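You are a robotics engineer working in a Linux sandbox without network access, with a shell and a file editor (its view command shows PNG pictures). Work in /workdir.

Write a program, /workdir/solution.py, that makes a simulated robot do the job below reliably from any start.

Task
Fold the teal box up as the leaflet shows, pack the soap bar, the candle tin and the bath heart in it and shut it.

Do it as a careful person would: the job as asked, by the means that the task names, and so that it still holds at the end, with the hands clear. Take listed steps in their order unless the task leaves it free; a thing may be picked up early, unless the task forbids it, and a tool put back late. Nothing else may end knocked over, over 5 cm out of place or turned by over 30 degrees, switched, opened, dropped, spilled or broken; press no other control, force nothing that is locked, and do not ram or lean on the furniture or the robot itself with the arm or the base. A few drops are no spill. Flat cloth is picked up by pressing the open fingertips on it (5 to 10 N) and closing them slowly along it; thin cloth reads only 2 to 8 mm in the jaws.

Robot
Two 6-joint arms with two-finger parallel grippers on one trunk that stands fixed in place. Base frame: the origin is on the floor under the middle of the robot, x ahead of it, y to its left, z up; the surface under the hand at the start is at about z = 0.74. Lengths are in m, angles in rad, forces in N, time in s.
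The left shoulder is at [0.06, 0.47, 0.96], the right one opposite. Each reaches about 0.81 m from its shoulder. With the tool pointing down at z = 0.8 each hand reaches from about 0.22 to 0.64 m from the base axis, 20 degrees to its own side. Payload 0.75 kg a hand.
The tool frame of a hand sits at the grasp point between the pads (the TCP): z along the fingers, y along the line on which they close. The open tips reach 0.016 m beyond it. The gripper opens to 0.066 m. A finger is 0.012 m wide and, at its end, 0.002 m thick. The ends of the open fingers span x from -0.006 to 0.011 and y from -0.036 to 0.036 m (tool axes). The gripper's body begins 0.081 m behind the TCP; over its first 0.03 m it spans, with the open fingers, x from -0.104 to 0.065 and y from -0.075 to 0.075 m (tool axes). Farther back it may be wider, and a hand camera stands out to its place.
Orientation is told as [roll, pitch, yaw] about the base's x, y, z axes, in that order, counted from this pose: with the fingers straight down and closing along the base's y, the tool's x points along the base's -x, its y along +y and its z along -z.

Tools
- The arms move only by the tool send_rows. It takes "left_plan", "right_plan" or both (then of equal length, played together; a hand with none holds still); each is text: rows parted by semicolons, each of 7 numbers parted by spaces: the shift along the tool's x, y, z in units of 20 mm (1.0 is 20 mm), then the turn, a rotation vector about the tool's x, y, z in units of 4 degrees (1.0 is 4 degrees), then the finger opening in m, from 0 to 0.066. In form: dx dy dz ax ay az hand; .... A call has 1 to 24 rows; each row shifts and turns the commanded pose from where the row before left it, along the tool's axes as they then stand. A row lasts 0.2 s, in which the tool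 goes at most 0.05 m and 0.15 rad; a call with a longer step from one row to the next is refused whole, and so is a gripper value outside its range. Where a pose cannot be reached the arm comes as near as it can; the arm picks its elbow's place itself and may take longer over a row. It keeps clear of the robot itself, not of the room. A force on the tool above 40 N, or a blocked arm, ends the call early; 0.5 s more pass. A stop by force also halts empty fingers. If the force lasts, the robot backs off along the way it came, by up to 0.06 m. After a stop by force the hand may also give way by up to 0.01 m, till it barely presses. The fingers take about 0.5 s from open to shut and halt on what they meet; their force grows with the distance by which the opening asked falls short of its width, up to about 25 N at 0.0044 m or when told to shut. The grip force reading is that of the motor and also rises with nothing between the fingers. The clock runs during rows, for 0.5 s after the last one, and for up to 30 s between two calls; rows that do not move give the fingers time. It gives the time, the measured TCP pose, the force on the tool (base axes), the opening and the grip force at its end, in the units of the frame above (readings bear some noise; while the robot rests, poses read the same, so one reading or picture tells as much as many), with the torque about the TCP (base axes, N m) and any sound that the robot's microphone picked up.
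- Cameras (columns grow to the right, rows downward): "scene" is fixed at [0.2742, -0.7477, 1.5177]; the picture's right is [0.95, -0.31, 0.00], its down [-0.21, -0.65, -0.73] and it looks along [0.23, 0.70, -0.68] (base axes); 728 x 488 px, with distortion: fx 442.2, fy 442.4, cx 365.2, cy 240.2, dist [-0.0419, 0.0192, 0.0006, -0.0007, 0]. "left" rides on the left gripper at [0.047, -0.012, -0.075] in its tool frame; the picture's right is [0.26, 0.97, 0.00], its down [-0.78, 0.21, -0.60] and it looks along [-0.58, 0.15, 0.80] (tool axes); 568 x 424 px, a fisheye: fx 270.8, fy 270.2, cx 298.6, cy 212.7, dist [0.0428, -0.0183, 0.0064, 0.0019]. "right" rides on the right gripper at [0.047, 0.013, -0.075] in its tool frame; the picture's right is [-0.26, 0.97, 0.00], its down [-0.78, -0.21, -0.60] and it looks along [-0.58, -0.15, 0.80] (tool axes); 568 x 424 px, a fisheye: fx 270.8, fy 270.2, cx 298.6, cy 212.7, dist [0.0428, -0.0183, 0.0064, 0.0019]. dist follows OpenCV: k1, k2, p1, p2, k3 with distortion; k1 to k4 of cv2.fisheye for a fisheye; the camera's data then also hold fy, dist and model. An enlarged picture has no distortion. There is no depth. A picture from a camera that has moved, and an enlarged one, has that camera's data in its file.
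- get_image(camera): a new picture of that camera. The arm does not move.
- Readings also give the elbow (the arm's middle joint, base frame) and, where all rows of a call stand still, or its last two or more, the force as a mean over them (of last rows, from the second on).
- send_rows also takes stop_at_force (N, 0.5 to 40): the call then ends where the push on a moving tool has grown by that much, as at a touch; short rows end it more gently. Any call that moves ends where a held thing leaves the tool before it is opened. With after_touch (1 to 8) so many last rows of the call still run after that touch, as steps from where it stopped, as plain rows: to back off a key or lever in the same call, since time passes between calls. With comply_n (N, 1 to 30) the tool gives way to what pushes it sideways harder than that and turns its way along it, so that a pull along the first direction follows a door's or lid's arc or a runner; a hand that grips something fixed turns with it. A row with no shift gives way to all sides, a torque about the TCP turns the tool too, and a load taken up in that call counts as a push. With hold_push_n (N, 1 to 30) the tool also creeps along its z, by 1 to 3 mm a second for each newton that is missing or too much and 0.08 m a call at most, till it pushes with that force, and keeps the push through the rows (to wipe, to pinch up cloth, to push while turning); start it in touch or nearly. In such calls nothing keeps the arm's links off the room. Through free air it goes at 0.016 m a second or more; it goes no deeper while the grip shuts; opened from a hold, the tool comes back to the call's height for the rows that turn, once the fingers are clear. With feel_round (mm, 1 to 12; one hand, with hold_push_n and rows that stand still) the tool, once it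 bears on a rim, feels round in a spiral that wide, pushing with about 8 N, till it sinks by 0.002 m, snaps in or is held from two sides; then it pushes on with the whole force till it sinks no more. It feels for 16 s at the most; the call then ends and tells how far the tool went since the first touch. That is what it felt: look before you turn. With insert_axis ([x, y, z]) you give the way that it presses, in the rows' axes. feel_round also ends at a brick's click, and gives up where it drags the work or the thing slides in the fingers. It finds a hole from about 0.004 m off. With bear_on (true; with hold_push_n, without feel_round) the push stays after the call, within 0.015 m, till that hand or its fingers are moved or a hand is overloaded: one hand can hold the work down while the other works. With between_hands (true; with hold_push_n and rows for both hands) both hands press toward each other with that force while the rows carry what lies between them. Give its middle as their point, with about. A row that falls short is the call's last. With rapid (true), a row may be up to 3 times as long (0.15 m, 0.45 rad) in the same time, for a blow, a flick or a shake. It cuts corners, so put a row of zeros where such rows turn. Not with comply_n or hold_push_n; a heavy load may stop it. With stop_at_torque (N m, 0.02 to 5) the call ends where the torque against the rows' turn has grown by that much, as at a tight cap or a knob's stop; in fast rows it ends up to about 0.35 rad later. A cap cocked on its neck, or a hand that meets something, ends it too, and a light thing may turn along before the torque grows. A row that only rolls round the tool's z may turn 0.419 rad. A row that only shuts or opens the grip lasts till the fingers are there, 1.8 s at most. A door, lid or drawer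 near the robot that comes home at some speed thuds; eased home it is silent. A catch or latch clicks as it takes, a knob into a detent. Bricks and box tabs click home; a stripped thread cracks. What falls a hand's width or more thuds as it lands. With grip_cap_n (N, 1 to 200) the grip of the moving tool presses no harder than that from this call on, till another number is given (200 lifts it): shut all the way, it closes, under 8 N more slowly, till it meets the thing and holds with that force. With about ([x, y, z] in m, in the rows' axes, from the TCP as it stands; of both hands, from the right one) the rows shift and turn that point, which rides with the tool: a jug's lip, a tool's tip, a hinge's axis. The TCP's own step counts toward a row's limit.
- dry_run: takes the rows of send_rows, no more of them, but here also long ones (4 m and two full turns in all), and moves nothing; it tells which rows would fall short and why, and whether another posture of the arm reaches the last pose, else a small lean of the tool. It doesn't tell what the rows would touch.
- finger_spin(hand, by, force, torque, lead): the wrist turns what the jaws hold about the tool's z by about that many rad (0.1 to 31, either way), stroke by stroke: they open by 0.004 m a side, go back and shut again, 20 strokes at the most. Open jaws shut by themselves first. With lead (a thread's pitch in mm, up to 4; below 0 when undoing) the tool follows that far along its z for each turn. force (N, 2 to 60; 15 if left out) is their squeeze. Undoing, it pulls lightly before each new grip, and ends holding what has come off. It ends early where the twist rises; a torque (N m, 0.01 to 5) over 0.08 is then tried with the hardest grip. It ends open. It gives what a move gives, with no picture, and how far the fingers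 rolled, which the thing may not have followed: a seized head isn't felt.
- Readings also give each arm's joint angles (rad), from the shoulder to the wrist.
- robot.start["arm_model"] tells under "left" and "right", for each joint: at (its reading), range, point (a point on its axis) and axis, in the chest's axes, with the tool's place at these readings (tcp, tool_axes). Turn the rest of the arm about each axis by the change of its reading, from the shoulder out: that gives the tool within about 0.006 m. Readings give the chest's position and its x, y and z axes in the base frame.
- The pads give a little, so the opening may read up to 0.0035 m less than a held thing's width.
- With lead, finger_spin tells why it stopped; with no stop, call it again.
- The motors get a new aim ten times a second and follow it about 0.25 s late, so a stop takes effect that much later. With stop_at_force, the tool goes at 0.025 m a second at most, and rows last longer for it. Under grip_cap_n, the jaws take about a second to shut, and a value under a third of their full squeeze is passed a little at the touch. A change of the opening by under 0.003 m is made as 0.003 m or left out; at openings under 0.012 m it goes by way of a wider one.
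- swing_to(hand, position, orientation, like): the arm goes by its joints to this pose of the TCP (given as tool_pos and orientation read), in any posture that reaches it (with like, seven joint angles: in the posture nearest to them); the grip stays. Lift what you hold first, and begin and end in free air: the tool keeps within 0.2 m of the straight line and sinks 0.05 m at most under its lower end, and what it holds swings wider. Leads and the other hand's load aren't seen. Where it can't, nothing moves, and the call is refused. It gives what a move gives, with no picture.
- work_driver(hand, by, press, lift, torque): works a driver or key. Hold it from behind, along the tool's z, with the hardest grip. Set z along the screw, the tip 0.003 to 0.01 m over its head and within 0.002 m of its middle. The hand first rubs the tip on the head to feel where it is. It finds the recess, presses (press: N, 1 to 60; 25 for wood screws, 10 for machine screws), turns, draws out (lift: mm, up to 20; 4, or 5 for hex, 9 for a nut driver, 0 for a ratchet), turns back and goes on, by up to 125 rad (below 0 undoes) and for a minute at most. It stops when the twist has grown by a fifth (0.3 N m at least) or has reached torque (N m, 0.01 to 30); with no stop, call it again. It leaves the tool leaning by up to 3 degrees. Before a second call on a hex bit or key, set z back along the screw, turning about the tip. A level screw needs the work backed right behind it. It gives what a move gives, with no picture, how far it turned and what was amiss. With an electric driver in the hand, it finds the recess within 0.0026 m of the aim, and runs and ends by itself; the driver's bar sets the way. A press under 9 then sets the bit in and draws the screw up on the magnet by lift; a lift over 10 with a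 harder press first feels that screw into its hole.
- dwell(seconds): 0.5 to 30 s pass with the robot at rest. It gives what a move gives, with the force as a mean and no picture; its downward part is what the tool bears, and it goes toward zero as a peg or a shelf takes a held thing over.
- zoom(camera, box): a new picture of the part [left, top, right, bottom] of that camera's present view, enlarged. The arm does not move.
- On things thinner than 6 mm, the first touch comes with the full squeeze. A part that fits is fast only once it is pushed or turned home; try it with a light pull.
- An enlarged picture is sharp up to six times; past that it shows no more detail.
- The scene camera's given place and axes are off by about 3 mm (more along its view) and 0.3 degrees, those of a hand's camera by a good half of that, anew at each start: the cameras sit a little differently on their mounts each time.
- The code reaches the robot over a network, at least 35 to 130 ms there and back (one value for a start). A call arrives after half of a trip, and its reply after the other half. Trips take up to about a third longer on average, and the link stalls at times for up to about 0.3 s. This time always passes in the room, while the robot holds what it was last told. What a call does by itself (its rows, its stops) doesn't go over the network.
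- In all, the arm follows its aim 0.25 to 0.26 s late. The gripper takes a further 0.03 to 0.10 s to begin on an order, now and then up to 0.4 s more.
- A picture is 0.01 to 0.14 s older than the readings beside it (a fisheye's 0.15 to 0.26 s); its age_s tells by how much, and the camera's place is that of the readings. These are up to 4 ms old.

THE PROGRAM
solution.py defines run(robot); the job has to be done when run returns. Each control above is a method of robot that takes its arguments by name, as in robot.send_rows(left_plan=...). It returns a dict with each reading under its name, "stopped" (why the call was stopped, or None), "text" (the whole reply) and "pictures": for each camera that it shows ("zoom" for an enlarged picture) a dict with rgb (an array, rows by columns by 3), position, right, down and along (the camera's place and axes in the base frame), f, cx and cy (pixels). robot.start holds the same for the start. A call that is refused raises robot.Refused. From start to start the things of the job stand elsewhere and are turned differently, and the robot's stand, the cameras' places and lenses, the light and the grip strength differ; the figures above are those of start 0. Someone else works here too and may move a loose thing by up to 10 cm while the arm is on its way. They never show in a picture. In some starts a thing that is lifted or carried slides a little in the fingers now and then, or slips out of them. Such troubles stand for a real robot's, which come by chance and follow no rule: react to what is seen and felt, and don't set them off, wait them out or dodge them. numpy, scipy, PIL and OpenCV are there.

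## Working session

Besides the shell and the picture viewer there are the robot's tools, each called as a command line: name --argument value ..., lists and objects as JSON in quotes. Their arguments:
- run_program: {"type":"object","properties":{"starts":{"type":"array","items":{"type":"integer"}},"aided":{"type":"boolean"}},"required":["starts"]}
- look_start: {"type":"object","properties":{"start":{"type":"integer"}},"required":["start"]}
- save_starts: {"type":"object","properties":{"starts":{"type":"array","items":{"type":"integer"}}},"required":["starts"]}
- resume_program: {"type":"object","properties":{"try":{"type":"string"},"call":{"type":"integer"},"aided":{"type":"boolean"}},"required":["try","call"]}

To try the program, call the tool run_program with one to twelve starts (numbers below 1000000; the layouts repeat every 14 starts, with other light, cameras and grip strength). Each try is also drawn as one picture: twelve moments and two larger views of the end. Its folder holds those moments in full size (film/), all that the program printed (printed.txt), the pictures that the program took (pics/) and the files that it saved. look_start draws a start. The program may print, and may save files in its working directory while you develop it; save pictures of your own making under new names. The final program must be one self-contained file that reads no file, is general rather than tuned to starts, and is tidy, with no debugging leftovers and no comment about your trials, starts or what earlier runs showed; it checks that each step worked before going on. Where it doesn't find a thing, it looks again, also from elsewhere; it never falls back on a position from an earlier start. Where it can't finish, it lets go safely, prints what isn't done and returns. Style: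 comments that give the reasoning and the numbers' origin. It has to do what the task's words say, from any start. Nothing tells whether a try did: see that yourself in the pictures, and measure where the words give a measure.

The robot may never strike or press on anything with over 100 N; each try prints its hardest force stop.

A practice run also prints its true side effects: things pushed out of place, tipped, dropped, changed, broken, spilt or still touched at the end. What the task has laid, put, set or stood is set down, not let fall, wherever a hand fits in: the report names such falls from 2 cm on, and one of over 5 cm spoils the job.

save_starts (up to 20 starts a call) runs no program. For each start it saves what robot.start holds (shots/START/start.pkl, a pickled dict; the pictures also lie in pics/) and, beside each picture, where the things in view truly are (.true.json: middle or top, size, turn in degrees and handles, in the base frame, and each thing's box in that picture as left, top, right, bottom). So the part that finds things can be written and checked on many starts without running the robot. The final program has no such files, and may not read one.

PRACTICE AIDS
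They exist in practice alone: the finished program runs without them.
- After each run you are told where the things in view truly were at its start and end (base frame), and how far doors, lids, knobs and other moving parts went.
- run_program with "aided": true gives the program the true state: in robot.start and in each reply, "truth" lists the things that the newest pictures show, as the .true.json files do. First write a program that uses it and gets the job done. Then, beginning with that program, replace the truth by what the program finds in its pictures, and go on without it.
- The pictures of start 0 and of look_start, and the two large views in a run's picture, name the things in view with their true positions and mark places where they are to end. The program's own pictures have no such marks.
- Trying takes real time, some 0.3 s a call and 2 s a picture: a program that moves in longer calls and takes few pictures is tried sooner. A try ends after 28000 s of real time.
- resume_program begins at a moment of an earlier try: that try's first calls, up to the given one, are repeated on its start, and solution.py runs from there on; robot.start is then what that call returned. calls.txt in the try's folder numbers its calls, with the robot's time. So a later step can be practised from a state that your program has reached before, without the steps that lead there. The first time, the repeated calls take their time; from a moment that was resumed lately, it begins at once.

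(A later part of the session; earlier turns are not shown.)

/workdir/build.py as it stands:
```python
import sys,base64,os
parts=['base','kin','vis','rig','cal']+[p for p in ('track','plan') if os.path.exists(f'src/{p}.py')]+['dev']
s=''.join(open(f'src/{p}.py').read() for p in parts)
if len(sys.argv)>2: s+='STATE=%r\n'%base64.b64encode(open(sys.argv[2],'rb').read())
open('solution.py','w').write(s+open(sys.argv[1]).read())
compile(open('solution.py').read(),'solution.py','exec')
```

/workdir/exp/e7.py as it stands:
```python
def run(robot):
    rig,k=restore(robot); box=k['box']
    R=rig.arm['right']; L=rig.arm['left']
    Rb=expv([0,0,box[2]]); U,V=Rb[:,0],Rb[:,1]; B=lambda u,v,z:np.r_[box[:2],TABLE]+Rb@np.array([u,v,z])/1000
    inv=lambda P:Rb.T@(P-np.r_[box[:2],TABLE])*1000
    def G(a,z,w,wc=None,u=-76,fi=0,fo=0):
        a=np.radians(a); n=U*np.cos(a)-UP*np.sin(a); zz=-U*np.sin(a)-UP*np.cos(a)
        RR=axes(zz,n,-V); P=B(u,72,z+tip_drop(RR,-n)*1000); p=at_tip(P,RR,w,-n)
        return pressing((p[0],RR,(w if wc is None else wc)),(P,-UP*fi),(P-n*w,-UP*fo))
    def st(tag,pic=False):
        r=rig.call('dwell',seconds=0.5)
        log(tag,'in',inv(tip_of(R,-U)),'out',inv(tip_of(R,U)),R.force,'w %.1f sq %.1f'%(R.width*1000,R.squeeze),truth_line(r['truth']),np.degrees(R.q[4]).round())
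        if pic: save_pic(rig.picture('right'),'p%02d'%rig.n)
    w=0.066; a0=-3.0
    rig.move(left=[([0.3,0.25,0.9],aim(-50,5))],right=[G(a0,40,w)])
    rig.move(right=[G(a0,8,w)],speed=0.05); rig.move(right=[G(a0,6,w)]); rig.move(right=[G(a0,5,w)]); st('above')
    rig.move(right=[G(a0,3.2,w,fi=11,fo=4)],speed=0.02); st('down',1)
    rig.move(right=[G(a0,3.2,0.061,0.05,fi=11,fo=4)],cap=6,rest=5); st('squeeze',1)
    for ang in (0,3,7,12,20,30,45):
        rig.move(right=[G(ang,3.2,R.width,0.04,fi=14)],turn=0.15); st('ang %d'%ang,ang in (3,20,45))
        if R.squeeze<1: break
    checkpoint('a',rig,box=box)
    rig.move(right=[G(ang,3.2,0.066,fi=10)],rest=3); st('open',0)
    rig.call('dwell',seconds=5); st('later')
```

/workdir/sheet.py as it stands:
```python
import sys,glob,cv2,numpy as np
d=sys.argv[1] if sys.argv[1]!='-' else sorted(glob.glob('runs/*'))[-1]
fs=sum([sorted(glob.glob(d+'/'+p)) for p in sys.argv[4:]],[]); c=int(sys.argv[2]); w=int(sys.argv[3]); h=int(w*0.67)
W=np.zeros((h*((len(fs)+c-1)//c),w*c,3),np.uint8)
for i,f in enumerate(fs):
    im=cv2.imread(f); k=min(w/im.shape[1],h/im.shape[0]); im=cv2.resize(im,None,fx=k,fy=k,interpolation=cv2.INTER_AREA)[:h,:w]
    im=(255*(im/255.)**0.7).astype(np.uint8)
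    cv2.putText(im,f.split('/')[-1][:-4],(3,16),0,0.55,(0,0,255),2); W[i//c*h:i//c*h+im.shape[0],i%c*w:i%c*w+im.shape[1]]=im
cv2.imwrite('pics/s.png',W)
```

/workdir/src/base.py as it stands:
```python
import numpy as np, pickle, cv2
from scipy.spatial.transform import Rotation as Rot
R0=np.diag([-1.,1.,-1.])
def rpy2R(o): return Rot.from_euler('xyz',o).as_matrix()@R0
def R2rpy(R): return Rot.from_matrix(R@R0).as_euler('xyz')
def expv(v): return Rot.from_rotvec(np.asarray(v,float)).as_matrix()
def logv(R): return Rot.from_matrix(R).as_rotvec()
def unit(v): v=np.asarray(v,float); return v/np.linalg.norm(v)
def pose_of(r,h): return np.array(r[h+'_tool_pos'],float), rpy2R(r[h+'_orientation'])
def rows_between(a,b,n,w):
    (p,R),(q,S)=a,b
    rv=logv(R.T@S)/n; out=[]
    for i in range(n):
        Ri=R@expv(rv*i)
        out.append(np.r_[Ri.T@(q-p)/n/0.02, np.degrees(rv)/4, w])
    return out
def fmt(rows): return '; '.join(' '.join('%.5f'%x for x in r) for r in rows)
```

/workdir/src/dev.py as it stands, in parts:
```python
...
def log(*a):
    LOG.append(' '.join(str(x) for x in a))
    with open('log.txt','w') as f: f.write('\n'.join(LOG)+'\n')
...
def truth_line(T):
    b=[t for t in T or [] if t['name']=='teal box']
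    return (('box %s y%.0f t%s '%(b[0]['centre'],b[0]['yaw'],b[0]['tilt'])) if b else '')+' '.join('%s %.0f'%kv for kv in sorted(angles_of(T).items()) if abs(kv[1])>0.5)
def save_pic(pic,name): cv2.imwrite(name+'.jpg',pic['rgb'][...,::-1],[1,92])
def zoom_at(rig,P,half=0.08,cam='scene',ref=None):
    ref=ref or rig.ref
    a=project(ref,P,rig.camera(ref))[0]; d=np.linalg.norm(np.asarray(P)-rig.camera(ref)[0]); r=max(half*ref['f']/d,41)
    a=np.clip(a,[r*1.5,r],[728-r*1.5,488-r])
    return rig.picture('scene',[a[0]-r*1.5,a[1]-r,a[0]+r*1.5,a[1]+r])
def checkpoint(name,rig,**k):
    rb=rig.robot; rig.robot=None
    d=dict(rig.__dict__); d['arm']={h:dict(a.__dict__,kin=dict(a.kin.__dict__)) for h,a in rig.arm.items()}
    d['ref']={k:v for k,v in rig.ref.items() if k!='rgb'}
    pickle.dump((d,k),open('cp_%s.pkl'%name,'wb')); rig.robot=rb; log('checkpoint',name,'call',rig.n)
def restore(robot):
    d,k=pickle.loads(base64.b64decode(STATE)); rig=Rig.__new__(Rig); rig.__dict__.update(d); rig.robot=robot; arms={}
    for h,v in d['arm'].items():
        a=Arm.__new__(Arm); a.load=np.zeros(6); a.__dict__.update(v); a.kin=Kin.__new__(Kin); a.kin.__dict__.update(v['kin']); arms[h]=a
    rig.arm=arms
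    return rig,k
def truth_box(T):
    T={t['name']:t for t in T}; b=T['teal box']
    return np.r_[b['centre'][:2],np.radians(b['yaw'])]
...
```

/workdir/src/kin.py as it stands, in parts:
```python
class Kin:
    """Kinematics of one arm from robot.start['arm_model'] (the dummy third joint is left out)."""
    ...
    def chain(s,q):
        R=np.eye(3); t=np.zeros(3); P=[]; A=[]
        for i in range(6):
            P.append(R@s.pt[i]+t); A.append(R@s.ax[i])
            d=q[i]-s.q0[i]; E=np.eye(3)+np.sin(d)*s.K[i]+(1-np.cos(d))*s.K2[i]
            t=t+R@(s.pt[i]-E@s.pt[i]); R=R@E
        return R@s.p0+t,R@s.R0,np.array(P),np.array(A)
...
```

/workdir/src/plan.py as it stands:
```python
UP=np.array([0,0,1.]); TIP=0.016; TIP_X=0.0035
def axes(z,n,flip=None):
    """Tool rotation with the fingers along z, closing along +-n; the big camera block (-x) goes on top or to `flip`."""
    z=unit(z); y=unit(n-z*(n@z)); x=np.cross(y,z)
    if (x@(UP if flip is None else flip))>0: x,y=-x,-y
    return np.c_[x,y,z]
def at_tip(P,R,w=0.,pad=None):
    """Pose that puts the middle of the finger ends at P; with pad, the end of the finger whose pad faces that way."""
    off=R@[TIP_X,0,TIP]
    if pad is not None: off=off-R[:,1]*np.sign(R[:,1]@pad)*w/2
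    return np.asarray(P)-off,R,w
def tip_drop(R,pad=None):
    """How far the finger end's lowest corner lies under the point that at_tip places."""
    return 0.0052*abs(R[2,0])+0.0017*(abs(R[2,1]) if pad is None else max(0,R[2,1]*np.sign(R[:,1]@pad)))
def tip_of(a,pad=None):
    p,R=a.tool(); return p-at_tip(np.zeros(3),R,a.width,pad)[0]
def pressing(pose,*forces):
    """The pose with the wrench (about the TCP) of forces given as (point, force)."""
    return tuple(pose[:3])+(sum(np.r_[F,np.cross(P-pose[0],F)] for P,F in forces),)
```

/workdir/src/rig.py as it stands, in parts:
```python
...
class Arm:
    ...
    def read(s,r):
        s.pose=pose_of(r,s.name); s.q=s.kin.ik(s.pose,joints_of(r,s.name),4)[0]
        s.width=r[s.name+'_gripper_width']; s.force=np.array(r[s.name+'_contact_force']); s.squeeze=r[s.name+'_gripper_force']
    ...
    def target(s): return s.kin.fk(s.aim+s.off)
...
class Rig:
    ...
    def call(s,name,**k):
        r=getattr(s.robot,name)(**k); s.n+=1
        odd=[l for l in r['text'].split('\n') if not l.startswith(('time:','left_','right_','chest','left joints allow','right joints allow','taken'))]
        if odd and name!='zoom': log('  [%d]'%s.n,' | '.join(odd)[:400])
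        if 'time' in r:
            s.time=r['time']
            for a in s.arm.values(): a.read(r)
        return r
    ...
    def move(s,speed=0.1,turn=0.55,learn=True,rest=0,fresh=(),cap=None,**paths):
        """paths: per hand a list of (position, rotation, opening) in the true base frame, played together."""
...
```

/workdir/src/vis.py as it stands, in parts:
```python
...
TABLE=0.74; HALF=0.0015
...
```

resume_program --try "006_start4" --call 23 --aided true

```text
start 4: the program ran to its end; ended at 56 s after 24 calls; force stops 0; side effects: flat box is still touched; picture: runs/016_start4/film.png
truly, at the start (base frame, m): teal box middle [0.368, -0.004, 0.741], turned 178.0 degrees; soap bar middle [0.3, 0.245, 0.752], turned 112.0 degrees; teal box inside top [0.368, -0.006, 0.743], turned 178.0 degrees; candle tin middle [0.528, -0.404, 0.753], turned 135.0 degrees; bath heart middle [0.546, 0.358, 0.751], turned 119.0 degrees; teal box back wall middle [0.364, -0.121, 0.741], turned to -0.0 degrees (shut 90.0, open 0.0); teal box right back ear middle [0.252, -0.117, 0.741], turned to 0.0 degrees (shut 90.0, open 0.0); teal box right side middle [0.256, 0.0, 0.741], turned to 0.0 degrees (shut 90.0, open 0.0); teal box left back ear middle [0.476, -0.124, 0.741], turned to 0.0 degrees (shut 90.0, open 0.0); teal box lid middle [0.361, -0.233, 0.741], turned to 0.0 degrees (shut 90.0, open 0.0); teal box left side middle [0.48, -0.008, 0.741], turned to 0.0 degrees (shut 90.0, open 0.0); teal box right lid wing middle [0.259, -0.233, 0.741], turned to 0.0 degrees (shut 90.0, open 0.0); teal box inner wall middle [0.374, 0.171, 0.741], turned to 0.0 degrees (shut 90.0, open 0.0); teal box wall top middle [0.373, 0.142, 0.741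], turned to -0.0 degrees (shut 90.0, open 0.0); teal box right front ear middle [0.26, 0.117, 0.741], turned to -0.0 degrees (shut 90.0, open 0.0); teal box front wall middle [0.372, 0.113, 0.741], turned to -0.0 degrees (shut 90.0, open 0.0)
truly, at the end (base frame, m): teal box middle [0.367, -0.004, 0.741], turned 178.0 degrees; soap bar middle [0.3, 0.245, 0.752], turned 112.0 degrees; teal box inside top [0.367, -0.006, 0.743], turned 178.0 degrees; candle tin middle [0.528, -0.404, 0.753], turned 135.0 degrees; bath heart middle [0.546, 0.358, 0.751], turned 119.0 degrees; teal box left back ear middle [0.474, -0.125, 0.742], turned to 0.0 degrees (shut 90.0, open 0.0); teal box left side middle [0.479, -0.008, 0.742], turned to 0.1 degrees (shut 90.0, open 0.0); teal box back wall middle [0.362, -0.121, 0.742], turned to 0.0 degrees (shut 90.0, open 0.0); teal box left lid wing middle [0.46, -0.24, 0.742], turned to 0.0 degrees (shut 90.0, open 0.0); teal box left front ear middle [0.484, 0.109, 0.742], turned to 0.0 degrees (shut 90.0, open 0.0); teal box inner wall middle [0.374, 0.17, 0.742], turned to -0.0 degrees (shut 90.0, open 0.0); teal box lid middle [0.358, -0.233, 0.742], turned to -0.0 degrees (shut 90.0, open 0.0); teal box wall top middle [0.373, 0.142, 0.742], turned to -0.0 degrees (shut 90.0, open 0.0); teal box right front ear middle [0.26, 0.118, 0.742], turned to 0.0 degrees (shut 90.0, open 0.0); teal box front wall middle [0.372, 0.113, 0.742], turned to 0.0 degrees (shut 90.0, open 0.0); teal box right back ear middle [0.251, -0.116, 0.742], turned to 0.0 degrees (shut 90.0, open 0.0)
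truly, parts that move: teal box back wall turns from 90 (shut) to 0 (open) degrees: -0 at the start, -0 to -0 on the way, 0 at the end; teal box right back ear turns from 90 (shut) to 0 (open) degrees: 0 at the start, 0 to 0 on the way, 0 at the end; teal box right side turns from 90 (shut) to 0 (open) degrees: 0 at the start, 0 to 0 on the way, 0 at the end; teal box left back ear turns from 90 (shut) to 0 (open) degrees: 0 at the start, 0 to 0 on the way, 0 at the end; teal box lid turns from 90 (shut) to 0 (open) degrees: 0 at the start, 0 to 0 on the way, -0 at the end; teal box left side turns from 90 (shut) to 0 (open) degrees: 0 at the start, 0 to 11.6 on the way, 0.1 at the end; teal box right lid wing turns from 90 (shut) to 0 (open) degrees: 0 at the start, 0 to 0 on the way, 0 at the end; teal box inner wall turns from 90 (shut) to 0 (open) degrees: 0 at the start, 0 to 0 on the way, -0 at the end
```

```bash
cd /workdir; cat $(ls -d runs/* | tail -1)/log.txt | cut -c1-200
```

```text
above in [-75.   71.4   4.3] out [-140.8   71.4    0.8] [-1.2 -1.2 -0.5] w 65.9 sq 0.0 box [0.368, -0.004, 0.741] y178 t0  74.0
down in [-77.8  71.3   3. ] out [-143.6   71.1    0.1] [ 1.2  0.7 15.8] w 65.9 sq 0.2 box [0.368, -0.004, 0.741] y178 t0  73.0
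squeeze in [-77.7  71.    2.6] out [-137.3   71.2   -0.2] [ 4.8  3.1 12.7] w 59.7 sq 6.8 box [0.369, -0.004, 0.741] y178 t0  73.0
ang 0 in [-77.7  71.3   2.8] out [-137.4   71.5    3.2] [ 4.3  4.2 11.9] w 59.7 sq 6.5 box [0.368, -0.004, 0.741] y178 t0 sideL 4 69.0
ang 3 in [-77.7  71.5   2.9] out [-137.    71.7    6.2] [ 4.7  4.7 11.2] w 59.4 sq 5.8 box [0.368, -0.004, 0.741] y178 t0 sideL 7 65.0
ang 7 in [-77.5  71.5   3. ] out [-136.4   71.8   10.3] [ 3.1  1.9 12.8] w 59.4 sq 5.3 box [0.368, -0.004, 0.741] y178 t0 sideL 12 60.0
ang 12 in [-80.   71.4   3.2] out [-120.5   71.2   11.6] [-0.2  0.6 10.7] w 41.3 sq 0.2 box [0.37, -0.004, 0.741] y178 t0  55.0
checkpoint a call 43
open in [-75.5  72.4   3.2] out [-140.1   72.4   16.3] [-3.5 -3.  12.1] w 65.9 sq 0.1 box [0.367, -0.004, 0.741] y178 t0  56.0
later in [-75.7  72.3   3.2] out [-140.3   72.2   16.3] [-4.  -5.  11.8] w 65.9 sq 0.1 box [0.367, -0.004, 0.741] y178 t0  56.0
```

```bash
cd /workdir; python3 - <<'E'
s=open('exp/e7.py').read()
s=s[:s.index("    rig.move(right=[G(a0,8,w)]")]+'''    for cap in (3,12,18):
        fi=8+cap*0.9
        rig.move(right=[G(a0,8,w)],speed=0.05); rig.move(right=[G(a0,6,w)]); rig.move(right=[G(a0,5,w)])
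        rig.move(right=[G(a0,3.2,w,fi=fi,fo=3)],speed=0.02)
        rig.move(right=[G(a0,3.2,0.061,0.05,fi=fi,fo=3)],cap=cap,rest=5); st('squeeze %d'%cap)
        for ang in ((0,2,4,6,8,10,13,16) if cap<5 else (4,8,12,16,20,24,28,32,38,45,55)):
            rig.move(right=[G(ang,3.2,R.width,0.04,fi=fi+3)],turn=0.15); st('ang %d'%ang,ang in (20,45))
            if R.squeeze<1: break
        rig.move(right=[G(ang,3.2,0.066,fi=10)],rest=3); st('open',0)
        if ang>50: break
        rig.move(right=[G(ang,10,0.066)])
        if not globals().get('FAKE'): box[0]=truth_box(rig.call('dwell',seconds=0.5)['truth'])[0]-0.0026
    checkpoint('a',rig,box=box)
    rig.call('dwell',seconds=5); st('later')
'''
open('exp/e8.py','w').write(s)
E
python3 build.py exp/e8.py runs/006_start4/cp_cal.pkl; python3 fake.py
```

```text
fake ok: 55 s, least wrist bend {'left': 29, 'right': 24}
```

resume_program --try "006_start4" --call 23 --aided true

```text
start 4: the program ran to its end; ended at 125 s after 78 calls; force stops 0; side effects: flat box is still touched; picture: runs/017_start4/film.png
truly, at the start (base frame, m): teal box middle [0.368, -0.004, 0.741], turned 178.0 degrees; soap bar middle [0.3, 0.245, 0.752], turned 112.0 degrees; teal box inside top [0.368, -0.006, 0.743], turned 178.0 degrees; candle tin middle [0.528, -0.404, 0.753], turned 135.0 degrees; bath heart middle [0.546, 0.358, 0.751], turned 119.0 degrees; teal box back wall middle [0.364, -0.121, 0.741], turned to -0.0 degrees (shut 90.0, open 0.0); teal box right back ear middle [0.252, -0.117, 0.741], turned to 0.0 degrees (shut 90.0, open 0.0); teal box right side middle [0.256, 0.0, 0.741], turned to 0.0 degrees (shut 90.0, open 0.0); teal box left back ear middle [0.476, -0.124, 0.741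], turned to 0.0 degrees (shut 90.0, open 0.0); teal box lid middle [0.361, -0.233, 0.741], turned to 0.0 degrees (shut 90.0, open 0.0); teal box left side middle [0.48, -0.008, 0.741], turned to 0.0 degrees (shut 90.0, open 0.0); teal box right lid wing middle [0.259, -0.233, 0.741], turned to 0.0 degrees (shut 90.0, open 0.0); teal box inner wall middle [0.374, 0.171, 0.741], turned to 0.0 degrees (shut 90.0, open 0.0); teal box wall top middle [0.373, 0.142, 0.741], turned to -0.0 degrees (shut 90.0, open 0.0); teal box right front ear middle [0.26, 0.117, 0.741], turned to -0.0 degrees (shut 90.0, open 0.0); teal box front wall middle [0.372, 0.113, 0.741], turned to -0.0 degrees (shut 90.0, open 0.0)
truly, at the end (base frame, m): teal box middle [0.357, -0.008, 0.742], turned 176.0 degrees; soap bar middle [0.3, 0.245, 0.752], turned 112.0 degrees; teal box inside top [0.357, -0.009, 0.743], turned 176.0 degrees; candle tin middle [0.528, -0.404, 0.753], turned 135.0 degrees; bath heart middle [0.546, 0.358, 0.751], turned 119.0 degrees; teal box left back ear middle [0.456, -0.132, 0.755], turned to 0.0 degrees (shut 90.0, open 0.0); teal box left side middle [0.465, -0.016, 0.756], turned to 32.8 degrees (shut 90.0, open 0.0); teal box back wall middle [0.348, -0.124, 0.741], turned to 0.2 degrees (shut 90.0, open 0.0); teal box left lid wing middle [0.441, -0.247, 0.742], turned to 0.0 degrees (shut 90.0, open 0.0); teal box left front ear middle [0.474, 0.101, 0.756], turned to -0.0 degrees (shut 90.0, open 0.0); teal box lid middle [0.339, -0.236, 0.742], turned to -0.0 degrees (shut 90.0, open 0.0); teal box inner wall middle [0.37, 0.167, 0.742], turned to -0.0 degrees (shut 90.0, open 0.0); teal box wall top middle [0.368, 0.138, 0.742], turned to -0.0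 degrees (shut 90.0, open 0.0); teal box front wall middle [0.366, 0.109, 0.742], turned to -0.0 degrees (shut 90.0, open 0.0); teal box right front ear middle [0.254, 0.118, 0.742], turned to 0.0 degrees (shut 90.0, open 0.0); teal box right back ear middle [0.236, -0.115, 0.742], turned to 0.2 degrees (shut 90.0, open 0.0)
truly, parts that move: teal box back wall turns from 90 (shut) to 0 (open) degrees: -0 at the start, -0 to 0.2 on the way, 0.2 at the end; teal box right back ear turns from 90 (shut) to 0 (open) degrees: 0 at the start, 0 to 0.2 on the way, 0.2 at the end; teal box right side turns from 90 (shut) to 0 (open) degrees: 0 at the start, 0 to 0 on the way, 0 at the end; teal box left back ear turns from 90 (shut) to 0 (open) degrees: 0 at the start, 0 to 0 on the way, 0 at the end; teal box lid turns from 90 (shut) to 0 (open) degrees: 0 at the start, -0.1 to 0 on the way, -0 at the end; teal box left side turns from 90 (shut) to 0 (open) degrees: 0 at the start, 0 to 65.5 on the way, 32.8 at the end; teal box right lid wing turns from 90 (shut) to 0 (open) degrees: 0 at the start, 0 to 0 on the way, 0 at the end; teal box inner wall turns from 90 (shut) to 0 (open) degrees: 0 at the start, 0 to 0 on the way, -0 at the end
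```

```bash
cd /workdir; cat $(ls -d runs/* | tail -1)/log.txt | cut -c1-200
```

```text
squeeze 3 in [-79.4  72.6   2.7] out [-138.4   72.7   -0.3] [ 5.9  3.1 11.5] w 59.1 sq 5.5 box [0.369, -0.004, 0.741] y178 t0  73.0
ang 0 in [-79.6  72.9   3. ] out [-138.5   73.     3.4] [ 4.5  2.3 11.3] w 58.9 sq 4.7 box [0.369, -0.004, 0.741] y178 t0 sideL 4 68.0
ang 2 in [-79.5  72.9   3. ] out [-138.3   73.     5.3] [ 4.9  3.4 11.8] w 58.9 sq 4.2 box [0.369, -0.004, 0.741] y178 t0 sideL 6 66.0
ang 4 in [-79.4  73.1   3.2] out [-137.8   73.2    7.5] [ 5.1  3.8 10. ] w 58.6 sq 4.6 box [0.369, -0.004, 0.741] y178 t0 sideL 8 63.0
ang 6 in [-79.2  73.1   3.1] out [-137.5   73.2    9.2] [ 5.9  2.9 10.3] w 58.6 sq 4.0 box [0.369, -0.004, 0.741] y178 t0 sideL 10 61.0
ang 8 in [-82.8  72.7   2.9] out [-121.4   72.5    8.1] [-1.  -1.1 13.4] w 38.9 sq 0.5 box [0.372, -0.003, 0.741] y178 t0  59.0
open in [-76.6  73.8   3. ] out [-141.9   73.2   11.6] [-4.  -5.8 12.3] w 65.9 sq 0.1 box [0.367, -0.004, 0.741] y178 t0  60.0
squeeze 12 in [-77.3  70.7   2.8] out [-137.    70.6    0.2] [ 3.2  2.9 17.5] w 59.7 sq 9.9 box [0.368, -0.004, 0.741] y178 t0  72.0
ang 4 in [-77.1  70.9   3. ] out [-136.3   71.     7.6] [ 5.7  5.2 16.9] w 59.4 sq 9.9 box [0.368, -0.004, 0.741] y177 t0 sideL 9 62.0
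ang 8 in [-76.4  72.    3.1] out [-134.9   72.    11.4] [ 5.8  5.2 15. ] w 59.1 sq 9.5 box [0.367, -0.005, 0.741] y177 t0 sideL 13 58.0
ang 12 in [-75.8  72.4   3. ] out [-133.4   72.6   15.5] [ 5.6  4.7 15.5] w 58.9 sq 9.8 box [0.367, -0.005, 0.741] y177 t0 sideL 18 54.0
ang 16 in [-75.4  72.5   3.1] out [-131.8   72.7   19.1] [ 5.2  5.  16.4] w 58.6 sq 9.5 box [0.366, -0.005, 0.741] y177 t0 sideL 22 49.0
ang 20 in [-75.7  73.3   3.4] out [-129.8   73.6   22.9] [ 4.2  1.9 16.3] w 57.5 sq 9.5 box [0.366, -0.005, 0.741] y177 t0 sideL 26 46.0
ang 24 in [-76.4  74.5   3.2] out [-113.6   74.4   19.1] [ 1.2  2.4 15.7] w 40.5 sq 0.1 box [0.366, -0.006, 0.741] y177 t0 sideL 9 44.0
open in [-72.3  74.9   3.2] out [-132.5   74.5   29.4] [-5.6 -5.9 13.9] w 65.6 sq 0.0 box [0.362, -0.006, 0.741] y177 t0 sideL 9 45.0
squeeze 18 in [-77.5  72.9   2.6] out [-135.2   72.4   -0.1] [ 3.4  3.2 23.7] w 57.8 sq 15.7 box [0.363, -0.006, 0.741] y177 t0 sideL 9 72.0
ang 4 in [-77.4  72.8   2.9] out [-134.7   72.4    7.1] [ 4.5  3.4 23.6] w 57.5 sq 15.5 box [0.363, -0.006, 0.741] y177 t0 sideL 17 63.0
ang 8 in [-77.3  73.    2.8] out [-133.7   72.5   10.9] [ 5.8  4.2 21.4] w 57.0 sq 15.5 box [0.363, -0.006, 0.741] y177 t0 sideL 22 58.0
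ang 12 in [-82.8  73.8   3. ] out [-129.8   73.8   13.3] [ 6.1  3.3 18.3] w 48.1 sq 15.5 box [0.36, -0.007, 0.741] y177 t0 sideL 24 53.0
ang 16 in [-80.2  75.8   3.2] out [-126.5   76.3   16.5] [ 9.   6.1 19.6] w 48.1 sq 15.9 box [0.358, -0.008, 0.741] y176 t0 sideL 28 49.0
ang 20 in [-80.   76.1   3.2] out [-125.    76.7   19.3] [ 5.8  4.6 20. ] w 47.8 sq 16.7 box [0.358, -0.008, 0.741] y176 t0 sideL 31 46.0
ang 24 in [-79.5  76.2   3.3] out [-123.3   76.7   22.4] [ 6.4  4.1 20.7] w 47.8 sq 15.8 box [0.358, -0.008, 0.741] y176 t0 sideL 35 43.0
ang 28 in [-78.9  76.4   3.2] out [-121.3   77.    25.4] [ 4.9  4.  22.5] w 47.8 sq 15.9 box [0.358, -0.008, 0.741] y176 t0 sideL 39 41.0
ang 32 in [-78.4  76.6   3.5] out [-119.3   77.2   28.3] [ 6.7  4.9 20.7] w 47.8 sq 16.2 box [0.358, -0.008, 0.741] y176 t0 sideL 43 39.0
ang 38 in [-78.2  76.6   3.4] out [-116.2   77.1   32.4] [ 4.2  1.1 24.5] w 47.8 sq 15.6 box [0.357, -0.008, 0.741] y176 t0 sideL 49 39.0
ang 45 in [-77.9  76.4   4.1] out [-112.1   77.    37. ] [ 2.5  0.7 26.9] w 47.5 sq 16.0 box [0.357, -0.008, 0.741] y175 t0 sideL 56 41.0
ang 55 in [-77.7  76.    4.1] out [-105.7   76.5   41.9] [ 2.8  0.6 28.2] w 47.0 sq 15.8 box [0.357, -0.008, 0.741] y175 t0 sideL 66 46.0
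open in [-77.2  75.8   4. ] out [-115.2   75.8   56.2] [-0.2 -2.6  7.3] w 64.5 sq 0.0 box [0.357, -0.008, 0.742] y176 t0 sideL 33 47.0
checkpoint a call 99
later in [-77.2  75.5   4. ] out [-115.2   75.5   56.2] [-0.5 -1.6  8.2] w 64.5 sq 0.1 box [0.357, -0.008, 0.742] y176 t0 sideL 33 47.0
```

```bash
cd /workdir; cat > exp/e9.py <<'E'
def run(robot):
    rig,k=restore(robot); box=np.array([0.357-0.0026,-0.008-0.0008,np.radians(175.8)])
    R=rig.arm['right']; L=rig.arm['left']
    Rb=expv([0,0,box[2]]); U,V=Rb[:,0],Rb[:,1]; B=lambda u,v,z:np.r_[box[:2],TABLE]+Rb@np.array([u,v,z])/1000
    inv=lambda P:Rb.T@(P-np.r_[box[:2],TABLE])*1000
    def st(tag,pic=False,t=0.5):
        r=rig.call('dwell',seconds=t)
        log(tag,'L',inv(tip_of(L)),L.force,'R',inv(tip_of(R,U)),R.force,'w %.1f sq %.1f'%(R.width*1000,R.squeeze),truth_line(r['truth']))
        if pic: save_pic(zoom_at(rig,B(-50,0,50),0.16),'p%03d'%rig.n)
    def S(th,back=0):
        t=np.radians(th); b=np.radians(20); RR=axes(-UP*np.cos(b)-V*np.sin(b),U)
        if th<90: u,z=-86.5-50.3*np.cos(t)-1.5*np.sin(t),1.5+50.3*np.sin(t)-9
        else: u,z=-86.5-43*np.cos(t)-1.5*np.sin(t),1.5+43*np.sin(t)-1.5*np.cos(t)+(th-90)/90*1.8
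        return at_tip(B(u-back,10,z),RR,0.066,U)
    p,RR=R.target(); rig.move(right=[(p+UP*0.08,RR,0.066)])
    b=np.radians(35); RL=axes(-UP*np.cos(b)+V*np.sin(b),U); H=B(55,-5,3+tip_drop(RL)*1000)
    s=S(30,12); rig.move(right=[(s[0]+UP*0.06,)+s[1:]],left=[at_tip(H+UP*0.05,RL,0.0)],cap=200)
    rig.move(right=[s],left=[at_tip(H+UP*0.004,RL,0.0)])
    rig.move(left=[pressing(at_tip(H,RL,0.0),(H,-UP*22))]); st('hold',1)
    checkpoint('a',rig,box=box)
    lo=30
    for hi,t in ((66,0.5),(66,10),(90,0.5),(110,0.5),(130,0.5),(150,0.5),(170,0.5)):
        rig.move(right=[S(a) for a in np.linspace(lo,hi,6)],speed=0.05,learn=False); st('fold %d'%hi,hi in (90,130,170),t)
        lo=0.45*hi
        rig.move(right=[S(a) for a in np.linspace(hi,lo,4)]+[S(lo,8)],speed=0.08,learn=False); st('   free')
    st('later',1,10)
E
python3 build.py exp/e9.py runs/017_start4/cp_a.pkl; python3 fake.py
```

```text
fake ok: 64 s, least wrist bend {'left': 23, 'right': 36}
```

resume_program --try "017_start4" --call 99 --aided true

```text
start 4: the program ran to its end; ended at 195 s after 39 calls; force stops 0; side effects: flat box is still touched; picture: runs/018_start4/film.png
truly, at the start (base frame, m): teal box middle [0.368, -0.004, 0.741], turned 178.0 degrees; soap bar middle [0.3, 0.245, 0.752], turned 112.0 degrees; teal box inside top [0.368, -0.006, 0.743], turned 178.0 degrees; candle tin middle [0.528, -0.404, 0.753], turned 135.0 degrees; bath heart middle [0.546, 0.358, 0.751], turned 119.0 degrees; teal box back wall middle [0.364, -0.121, 0.741], turned to -0.0 degrees (shut 90.0, open 0.0); teal box right back ear middle [0.252, -0.117, 0.741], turned to 0.0 degrees (shut 90.0, open 0.0); teal box right side middle [0.256, 0.0, 0.741], turned to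 0.0 degrees (shut 90.0, open 0.0); teal box left back ear middle [0.476, -0.124, 0.741], turned to 0.0 degrees (shut 90.0, open 0.0); teal box lid middle [0.361, -0.233, 0.741], turned to 0.0 degrees (shut 90.0, open 0.0); teal box left side middle [0.48, -0.008, 0.741], turned to 0.0 degrees (shut 90.0, open 0.0); teal box right lid wing middle [0.259, -0.233, 0.741], turned to 0.0 degrees (shut 90.0, open 0.0); teal box inner wall middle [0.374, 0.171, 0.741], turned to 0.0 degrees (shut 90.0, open 0.0); teal box wall top middle [0.373, 0.142, 0.741], turned to -0.0 degrees (shut 90.0, open 0.0); teal box right front ear middle [0.26, 0.117, 0.741], turned to -0.0 degrees (shut 90.0, open 0.0); teal box front wall middle [0.372, 0.113, 0.741], turned to -0.0 degrees (shut 90.0, open 0.0)
truly, at the end (base frame, m): teal box middle [0.358, -0.008, 0.741], turned 177.0 degrees; soap bar middle [0.3, 0.245, 0.752], turned 112.0 degrees; teal box inside top [0.358, -0.009, 0.743], turned 177.0 degrees; candle tin middle [0.528, -0.404, 0.753], turned 135.0 degrees; bath heart middle [0.546, 0.358, 0.751], turned 119.0 degrees; teal box left side middle [0.45, -0.013, 0.767], turned to 78.4 degrees (shut 90.0, open 0.0); teal box right side middle [0.246, -0.001, 0.742], turned to 0.2 degrees (shut 90.0, open 0.0); teal box left back ear middle [0.443, -0.13, 0.766], turned to -1.2 degrees (shut 90.0, open 0.0); teal box right front ear middle [0.253, 0.116, 0.742], turned to 0.3 degrees (shut 90.0, open 0.0); teal box front wall middle [0.365, 0.109, 0.742], turned to 0.4 degrees (shut 90.0, open 0.0); teal box left front ear middle [0.457, 0.104, 0.766], turned to -1.2 degrees (shut 90.0, open 0.0); teal box back wall middle [0.351, -0.125, 0.741], turned to 0.0 degrees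 (shut 90.0, open 0.0); teal box right back ear middle [0.24, -0.118, 0.742], turned to 0.9 degrees (shut 90.0, open 0.0); teal box wall top middle [0.367, 0.138, 0.742], turned to 0.0 degrees (shut 90.0, open 0.0); teal box inner wall middle [0.368, 0.167, 0.742], turned to 0.1 degrees (shut 90.0, open 0.0); teal box left lid wing middle [0.446, -0.246, 0.742], turned to 0.0 degrees (shut 90.0, open 0.0)
truly, parts that move: teal box back wall turns from 90 (shut) to 0 (open) degrees: -0 at the start, -2.2 to 0.2 on the way, 0 at the end; teal box right back ear turns from 90 (shut) to 0 (open) degrees: 0 at the start, 0 to 0.9 on the way, 0.9 at the end; teal box right side turns from 90 (shut) to 0 (open) degrees: 0 at the start, 0 to 0.2 on the way, 0.2 at the end; teal box left back ear turns from 90 (shut) to 0 (open) degrees: 0 at the start, -6.2 to 0 on the way, -1.2 at the end; teal box lid turns from 90 (shut) to 0 (open) degrees: 0 at the start, -1 to 0 on the way, 0 at the end; teal box left side turns from 90 (shut) to 0 (open) degrees: 0 at the start, 0 to 137.6 on the way, 78.4 at the end; teal box right lid wing turns from 90 (shut) to 0 (open) degrees: 0 at the start, 0 to 0 on the way, 0 at the end; teal box inner wall turns from 90 (shut) to 0 (open) degrees: 0 at the start, 0 to 0.1 on the way, 0.1 at the end
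```

```bash
cd /workdir; cat $(ls -d runs/* | tail -1)/log.txt | cut -c1-220; python3 sheet.py - 3 480 'p*.jpg'
```

```text
hold L [55.1 -4.   6.2] [-2.5  3.4 24.6] R [-140.7    8.1   20.7] [1.  0.3 1.1] w 65.6 sq 0.1 box [0.358, -0.007, 0.741] y177 t0 bearR 1 fearL -1 sideL 32
checkpoint a call 105
fold 66 L [55.2 -3.9  6.2] [-3.3  2.6 24.9] R [-113.5   14.2   31. ] [ 6.3  5.1 -2.9] w 65.9 sq 0.9 box [0.358, -0.007, 0.741] y177 t0 bearR 1 fearL -1 sideL 60
   free L [55.1 -3.9  6.2] [-3.   2.  24.6] R [-140.9   10.8   17.9] [-4.1 -3.1  1.6] w 65.6 sq 0.1 box [0.358, -0.007, 0.741] y177 t0 bearR 1 fearL -1 sideL 33
fold 66 L [55.2 -3.8  6.2] [-2.1  1.9 25.8] R [-112.5   15.6   32. ] [ 5.8  4.1 -2.9] w 65.9 sq 1.7 box [0.358, -0.007, 0.741] y177 t0 bearR 1 fearL -1 sideL 61
   free L [55.1 -3.8  6.2] [-3.1  1.7 25.2] R [-139.7   11.2   18.1] [-4.4 -3.7  0.1] w 65.6 sq 0.0 box [0.358, -0.007, 0.741] y177 t0 bearR 1 fearL -1 sideL 33
fold 90 L [55.2 -3.8  6.2] [-2.7  2.7 25.1] R [-95.3  16.5  38.5] [ 7.   4.2 -4.4] w 65.9 sq 1.6 box [0.358, -0.007, 0.741] y177 t0 bearR 1 fearL -1 sideL 82
   free L [55.2 -3.8  6.2] [-2.4  2.1 24.8] R [-136.1   10.3   24.9] [-3.8 -3.3  1.4] w 65.6 sq 0.1 box [0.358, -0.007, 0.741] y177 t0 bearR 1 fearL -1 sideL 42
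fold 110 L [55.2 -3.7  6.2] [-2.5  2.7 26.7] R [-84.2  16.5  39.5] [ 9.6  4.3 -3.9] w 65.9 sq 1.7 box [0.358, -0.008, 0.741] y177 t0 bearR 1 fearL -1 sideL 97
   free L [55.2 -3.7  6.2] [-1.9  2.1 26.1] R [-127.9   10.5   30.8] [-3.7 -4.4  0.8] w 65.6 sq 0.1 box [0.358, -0.008, 0.741] y177 t0 bearR 1 fearL -1 sideL 51
fold 130 L [55.3 -3.6  6.2] [-3.7  3.4 26.3] R [-74.9  16.9  37. ] [ 6.7  1.4 -1.9] w 65.9 sq 1.1 box [0.358, -0.008, 0.741] y177 t0 bearR 1 fearL -1 sideL 113
   free L [55.2 -3.6  6.2] [-2.4  2.3 24.8] R [-122.5   11.3   34.4] [-3.6 -2.9  0. ] w 65.6 sq 0.0 box [0.358, -0.008, 0.741] y177 t0 bearR 1 fearL -1 sideL 60
fold 150 L [55.2 -3.6  6.2] [-2.7  2.  24.4] R [-62.6  15.7  28.9] [ 5.  -0.5  5.8] w 65.9 sq 1.8 box [0.358, -0.008, 0.741] y177 t0 bearL -4 bearR 1 fearL -4 sideL 136
   free L [55.2 -3.6  6.2] [-2.8  2.  24.9] R [-114.6   11.    38.6] [-3.5 -3.5  1. ] w 65.6 sq 0.1 box [0.358, -0.008, 0.741] y177 t0 bearL -1 bearR 1 fearL -1 sideL 73
fold 170 L [55.2 -3.6  6.2] [-2.8  3.4 23.6] R [-64.8  14.8  25.5] [ 2.5 -2.5  9.6] w 65.9 sq 1.4 box [0.358, -0.008, 0.741] y177 t0 bearL -6 bearR 1 fearL -6 sideL 138
   free L [55.2 -3.6  6.2] [-1.5  1.8 25.8] R [-107.7   10.1   41.7] [-4. -4.  1.] w 65.6 sq 0.0 box [0.358, -0.008, 0.741] y177 t0 bearL -1 bearR 1 fearL -1 sideL 78
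later L [55.2 -3.5  6.3] [-1.2  1.6 22.9] R [-107.7   10.1   41.7] [-4.9 -3.4  0.5] w 65.6 sq 0.1 box [0.358, -0.008, 0.741] y177 t0 bearL -1 bearR 1 fearL -1 sideL 78
```

View /workdir/pics/s.png

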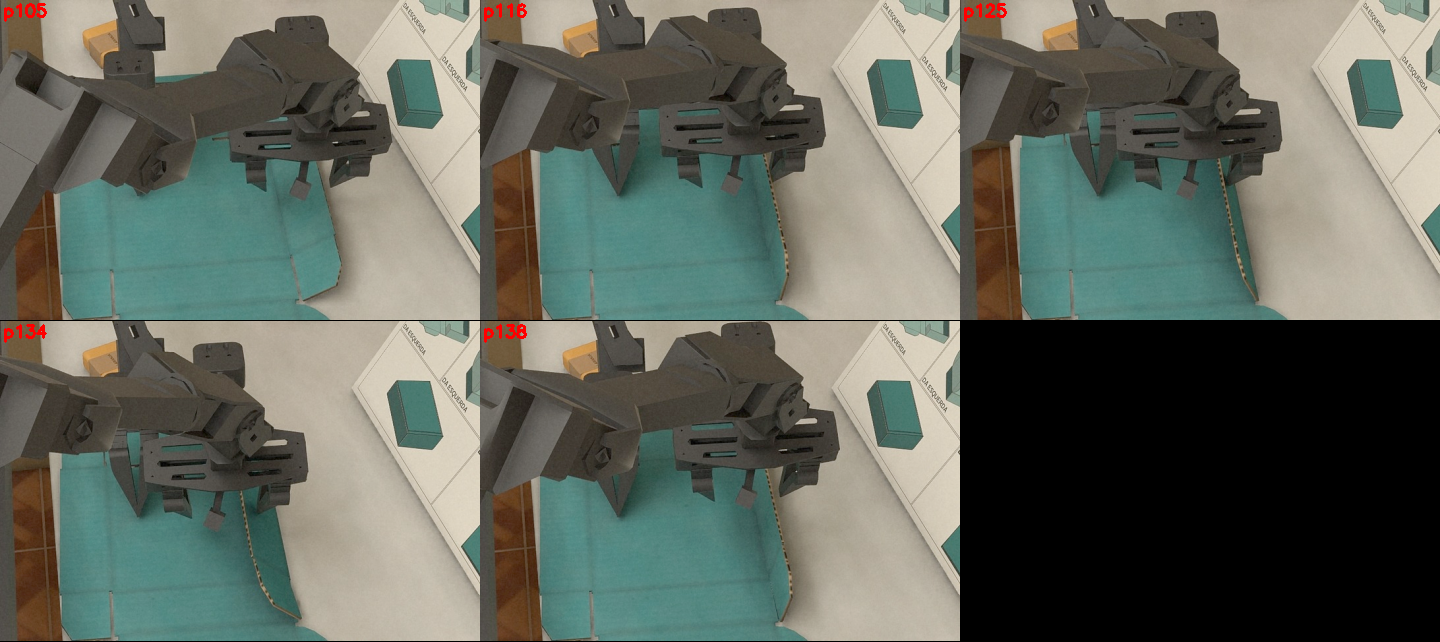

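```bash
cd /workdir; cat > t1.py <<'E'
exec(open('src/base.py').read()+open('src/kin.py').read())
np.set_printoptions(precision=4,suppress=True,linewidth=200)
for n in (4,7):
  s=pickle.load(open('shots/%d/start.pkl'%n,'rb'))
  for h in ('left','right'):
    k=Kin(s,h); p,R,P,A=k.chain(np.zeros(6)); print(h,p); print(np.c_[P,A]); print(R)
E
python3 t1.py | head -44; ls runs/018_start4/film | head -20
```

```text
left [0.1193 0.47   1.7597]
[[ 0.0599  0.47    0.9118  0.      0.     -1.    ]
 [ 0.0599  0.47    0.9599 -0.0001  1.      0.    ]
 [ 0.1194  0.47    1.2599 -0.0001  1.     -0.    ]
 [ 0.1194  0.47    1.46   -0.0001  0.0001 -1.    ]
 [ 0.1194  0.47    1.5599 -0.0001  1.      0.0001]
 [ 0.1194  0.4699  1.6647 -0.0001  0.0001 -1.    ]]
[[ 1.      0.0008 -0.0007]
 [-0.0008  1.     -0.0001]
 [ 0.0007  0.0001  1.    ]]
right [ 0.1192 -0.47    1.7597]
[[ 0.0599 -0.47    0.9119  0.      0.      1.    ]
 [ 0.0599 -0.47    0.9599 -0.      1.      0.    ]
 [ 0.1194 -0.47    1.2599 -0.      1.      0.    ]
 [ 0.1194 -0.47    1.46   -0.0001  0.      1.    ]
 [ 0.1194 -0.4699  1.5599 -0.      1.      0.    ]
 [ 0.1194 -0.47    1.6648 -0.0001 -0.      1.    ]]
[[ 1.     -0.0007 -0.0009]
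 [ 0.0007  1.     -0.    ]
 [ 0.0009  0.      1.    ]]
left [0.1195 0.47   1.7598]
[[ 0.0599  0.47    0.912   0.      0.     -1.    ]
 [ 0.0599  0.47    0.9601  0.0001  1.      0.    ]
 [ 0.1195  0.47    1.2601  0.0001  1.     -0.    ]
 [ 0.1195  0.47    1.46    0.0001 -0.     -1.    ]
 [ 0.1195  0.47    1.56   -0.      1.     -0.    ]
 [ 0.1195  0.47    1.6648  0.      0.     -1.    ]]
[[ 1.      0.0008 -0.0008]
 [-0.0008  1.      0.    ]
 [ 0.0008 -0.      1.    ]]
right [ 0.1193 -0.47    1.7598]
[[ 0.0599 -0.47    0.9121  0.      0.      1.    ]
 [ 0.0599 -0.47    0.9601  0.      1.      0.    ]
 [ 0.1194 -0.47    1.2601  0.      1.      0.    ]
 [ 0.1194 -0.47    1.4601 -0.0001  0.      1.    ]
 [ 0.1194 -0.47    1.5601  0.0001  1.     -0.    ]
 [ 0.1193 -0.47    1.6648 -0.0001  0.      1.    ]]
[[ 1.     -0.0007 -0.0009]
 [ 0.0007  1.      0.    ]
 [ 0.0009 -0.      1.    ]]
00_25s.png
01_36s.png
02_47s.png
03_63s.png
04_74s.png
05_87s.png
06_98s.png
07_110s.png
08_124s.png
09_154s.png
10_176s.png
11_195s.png
```

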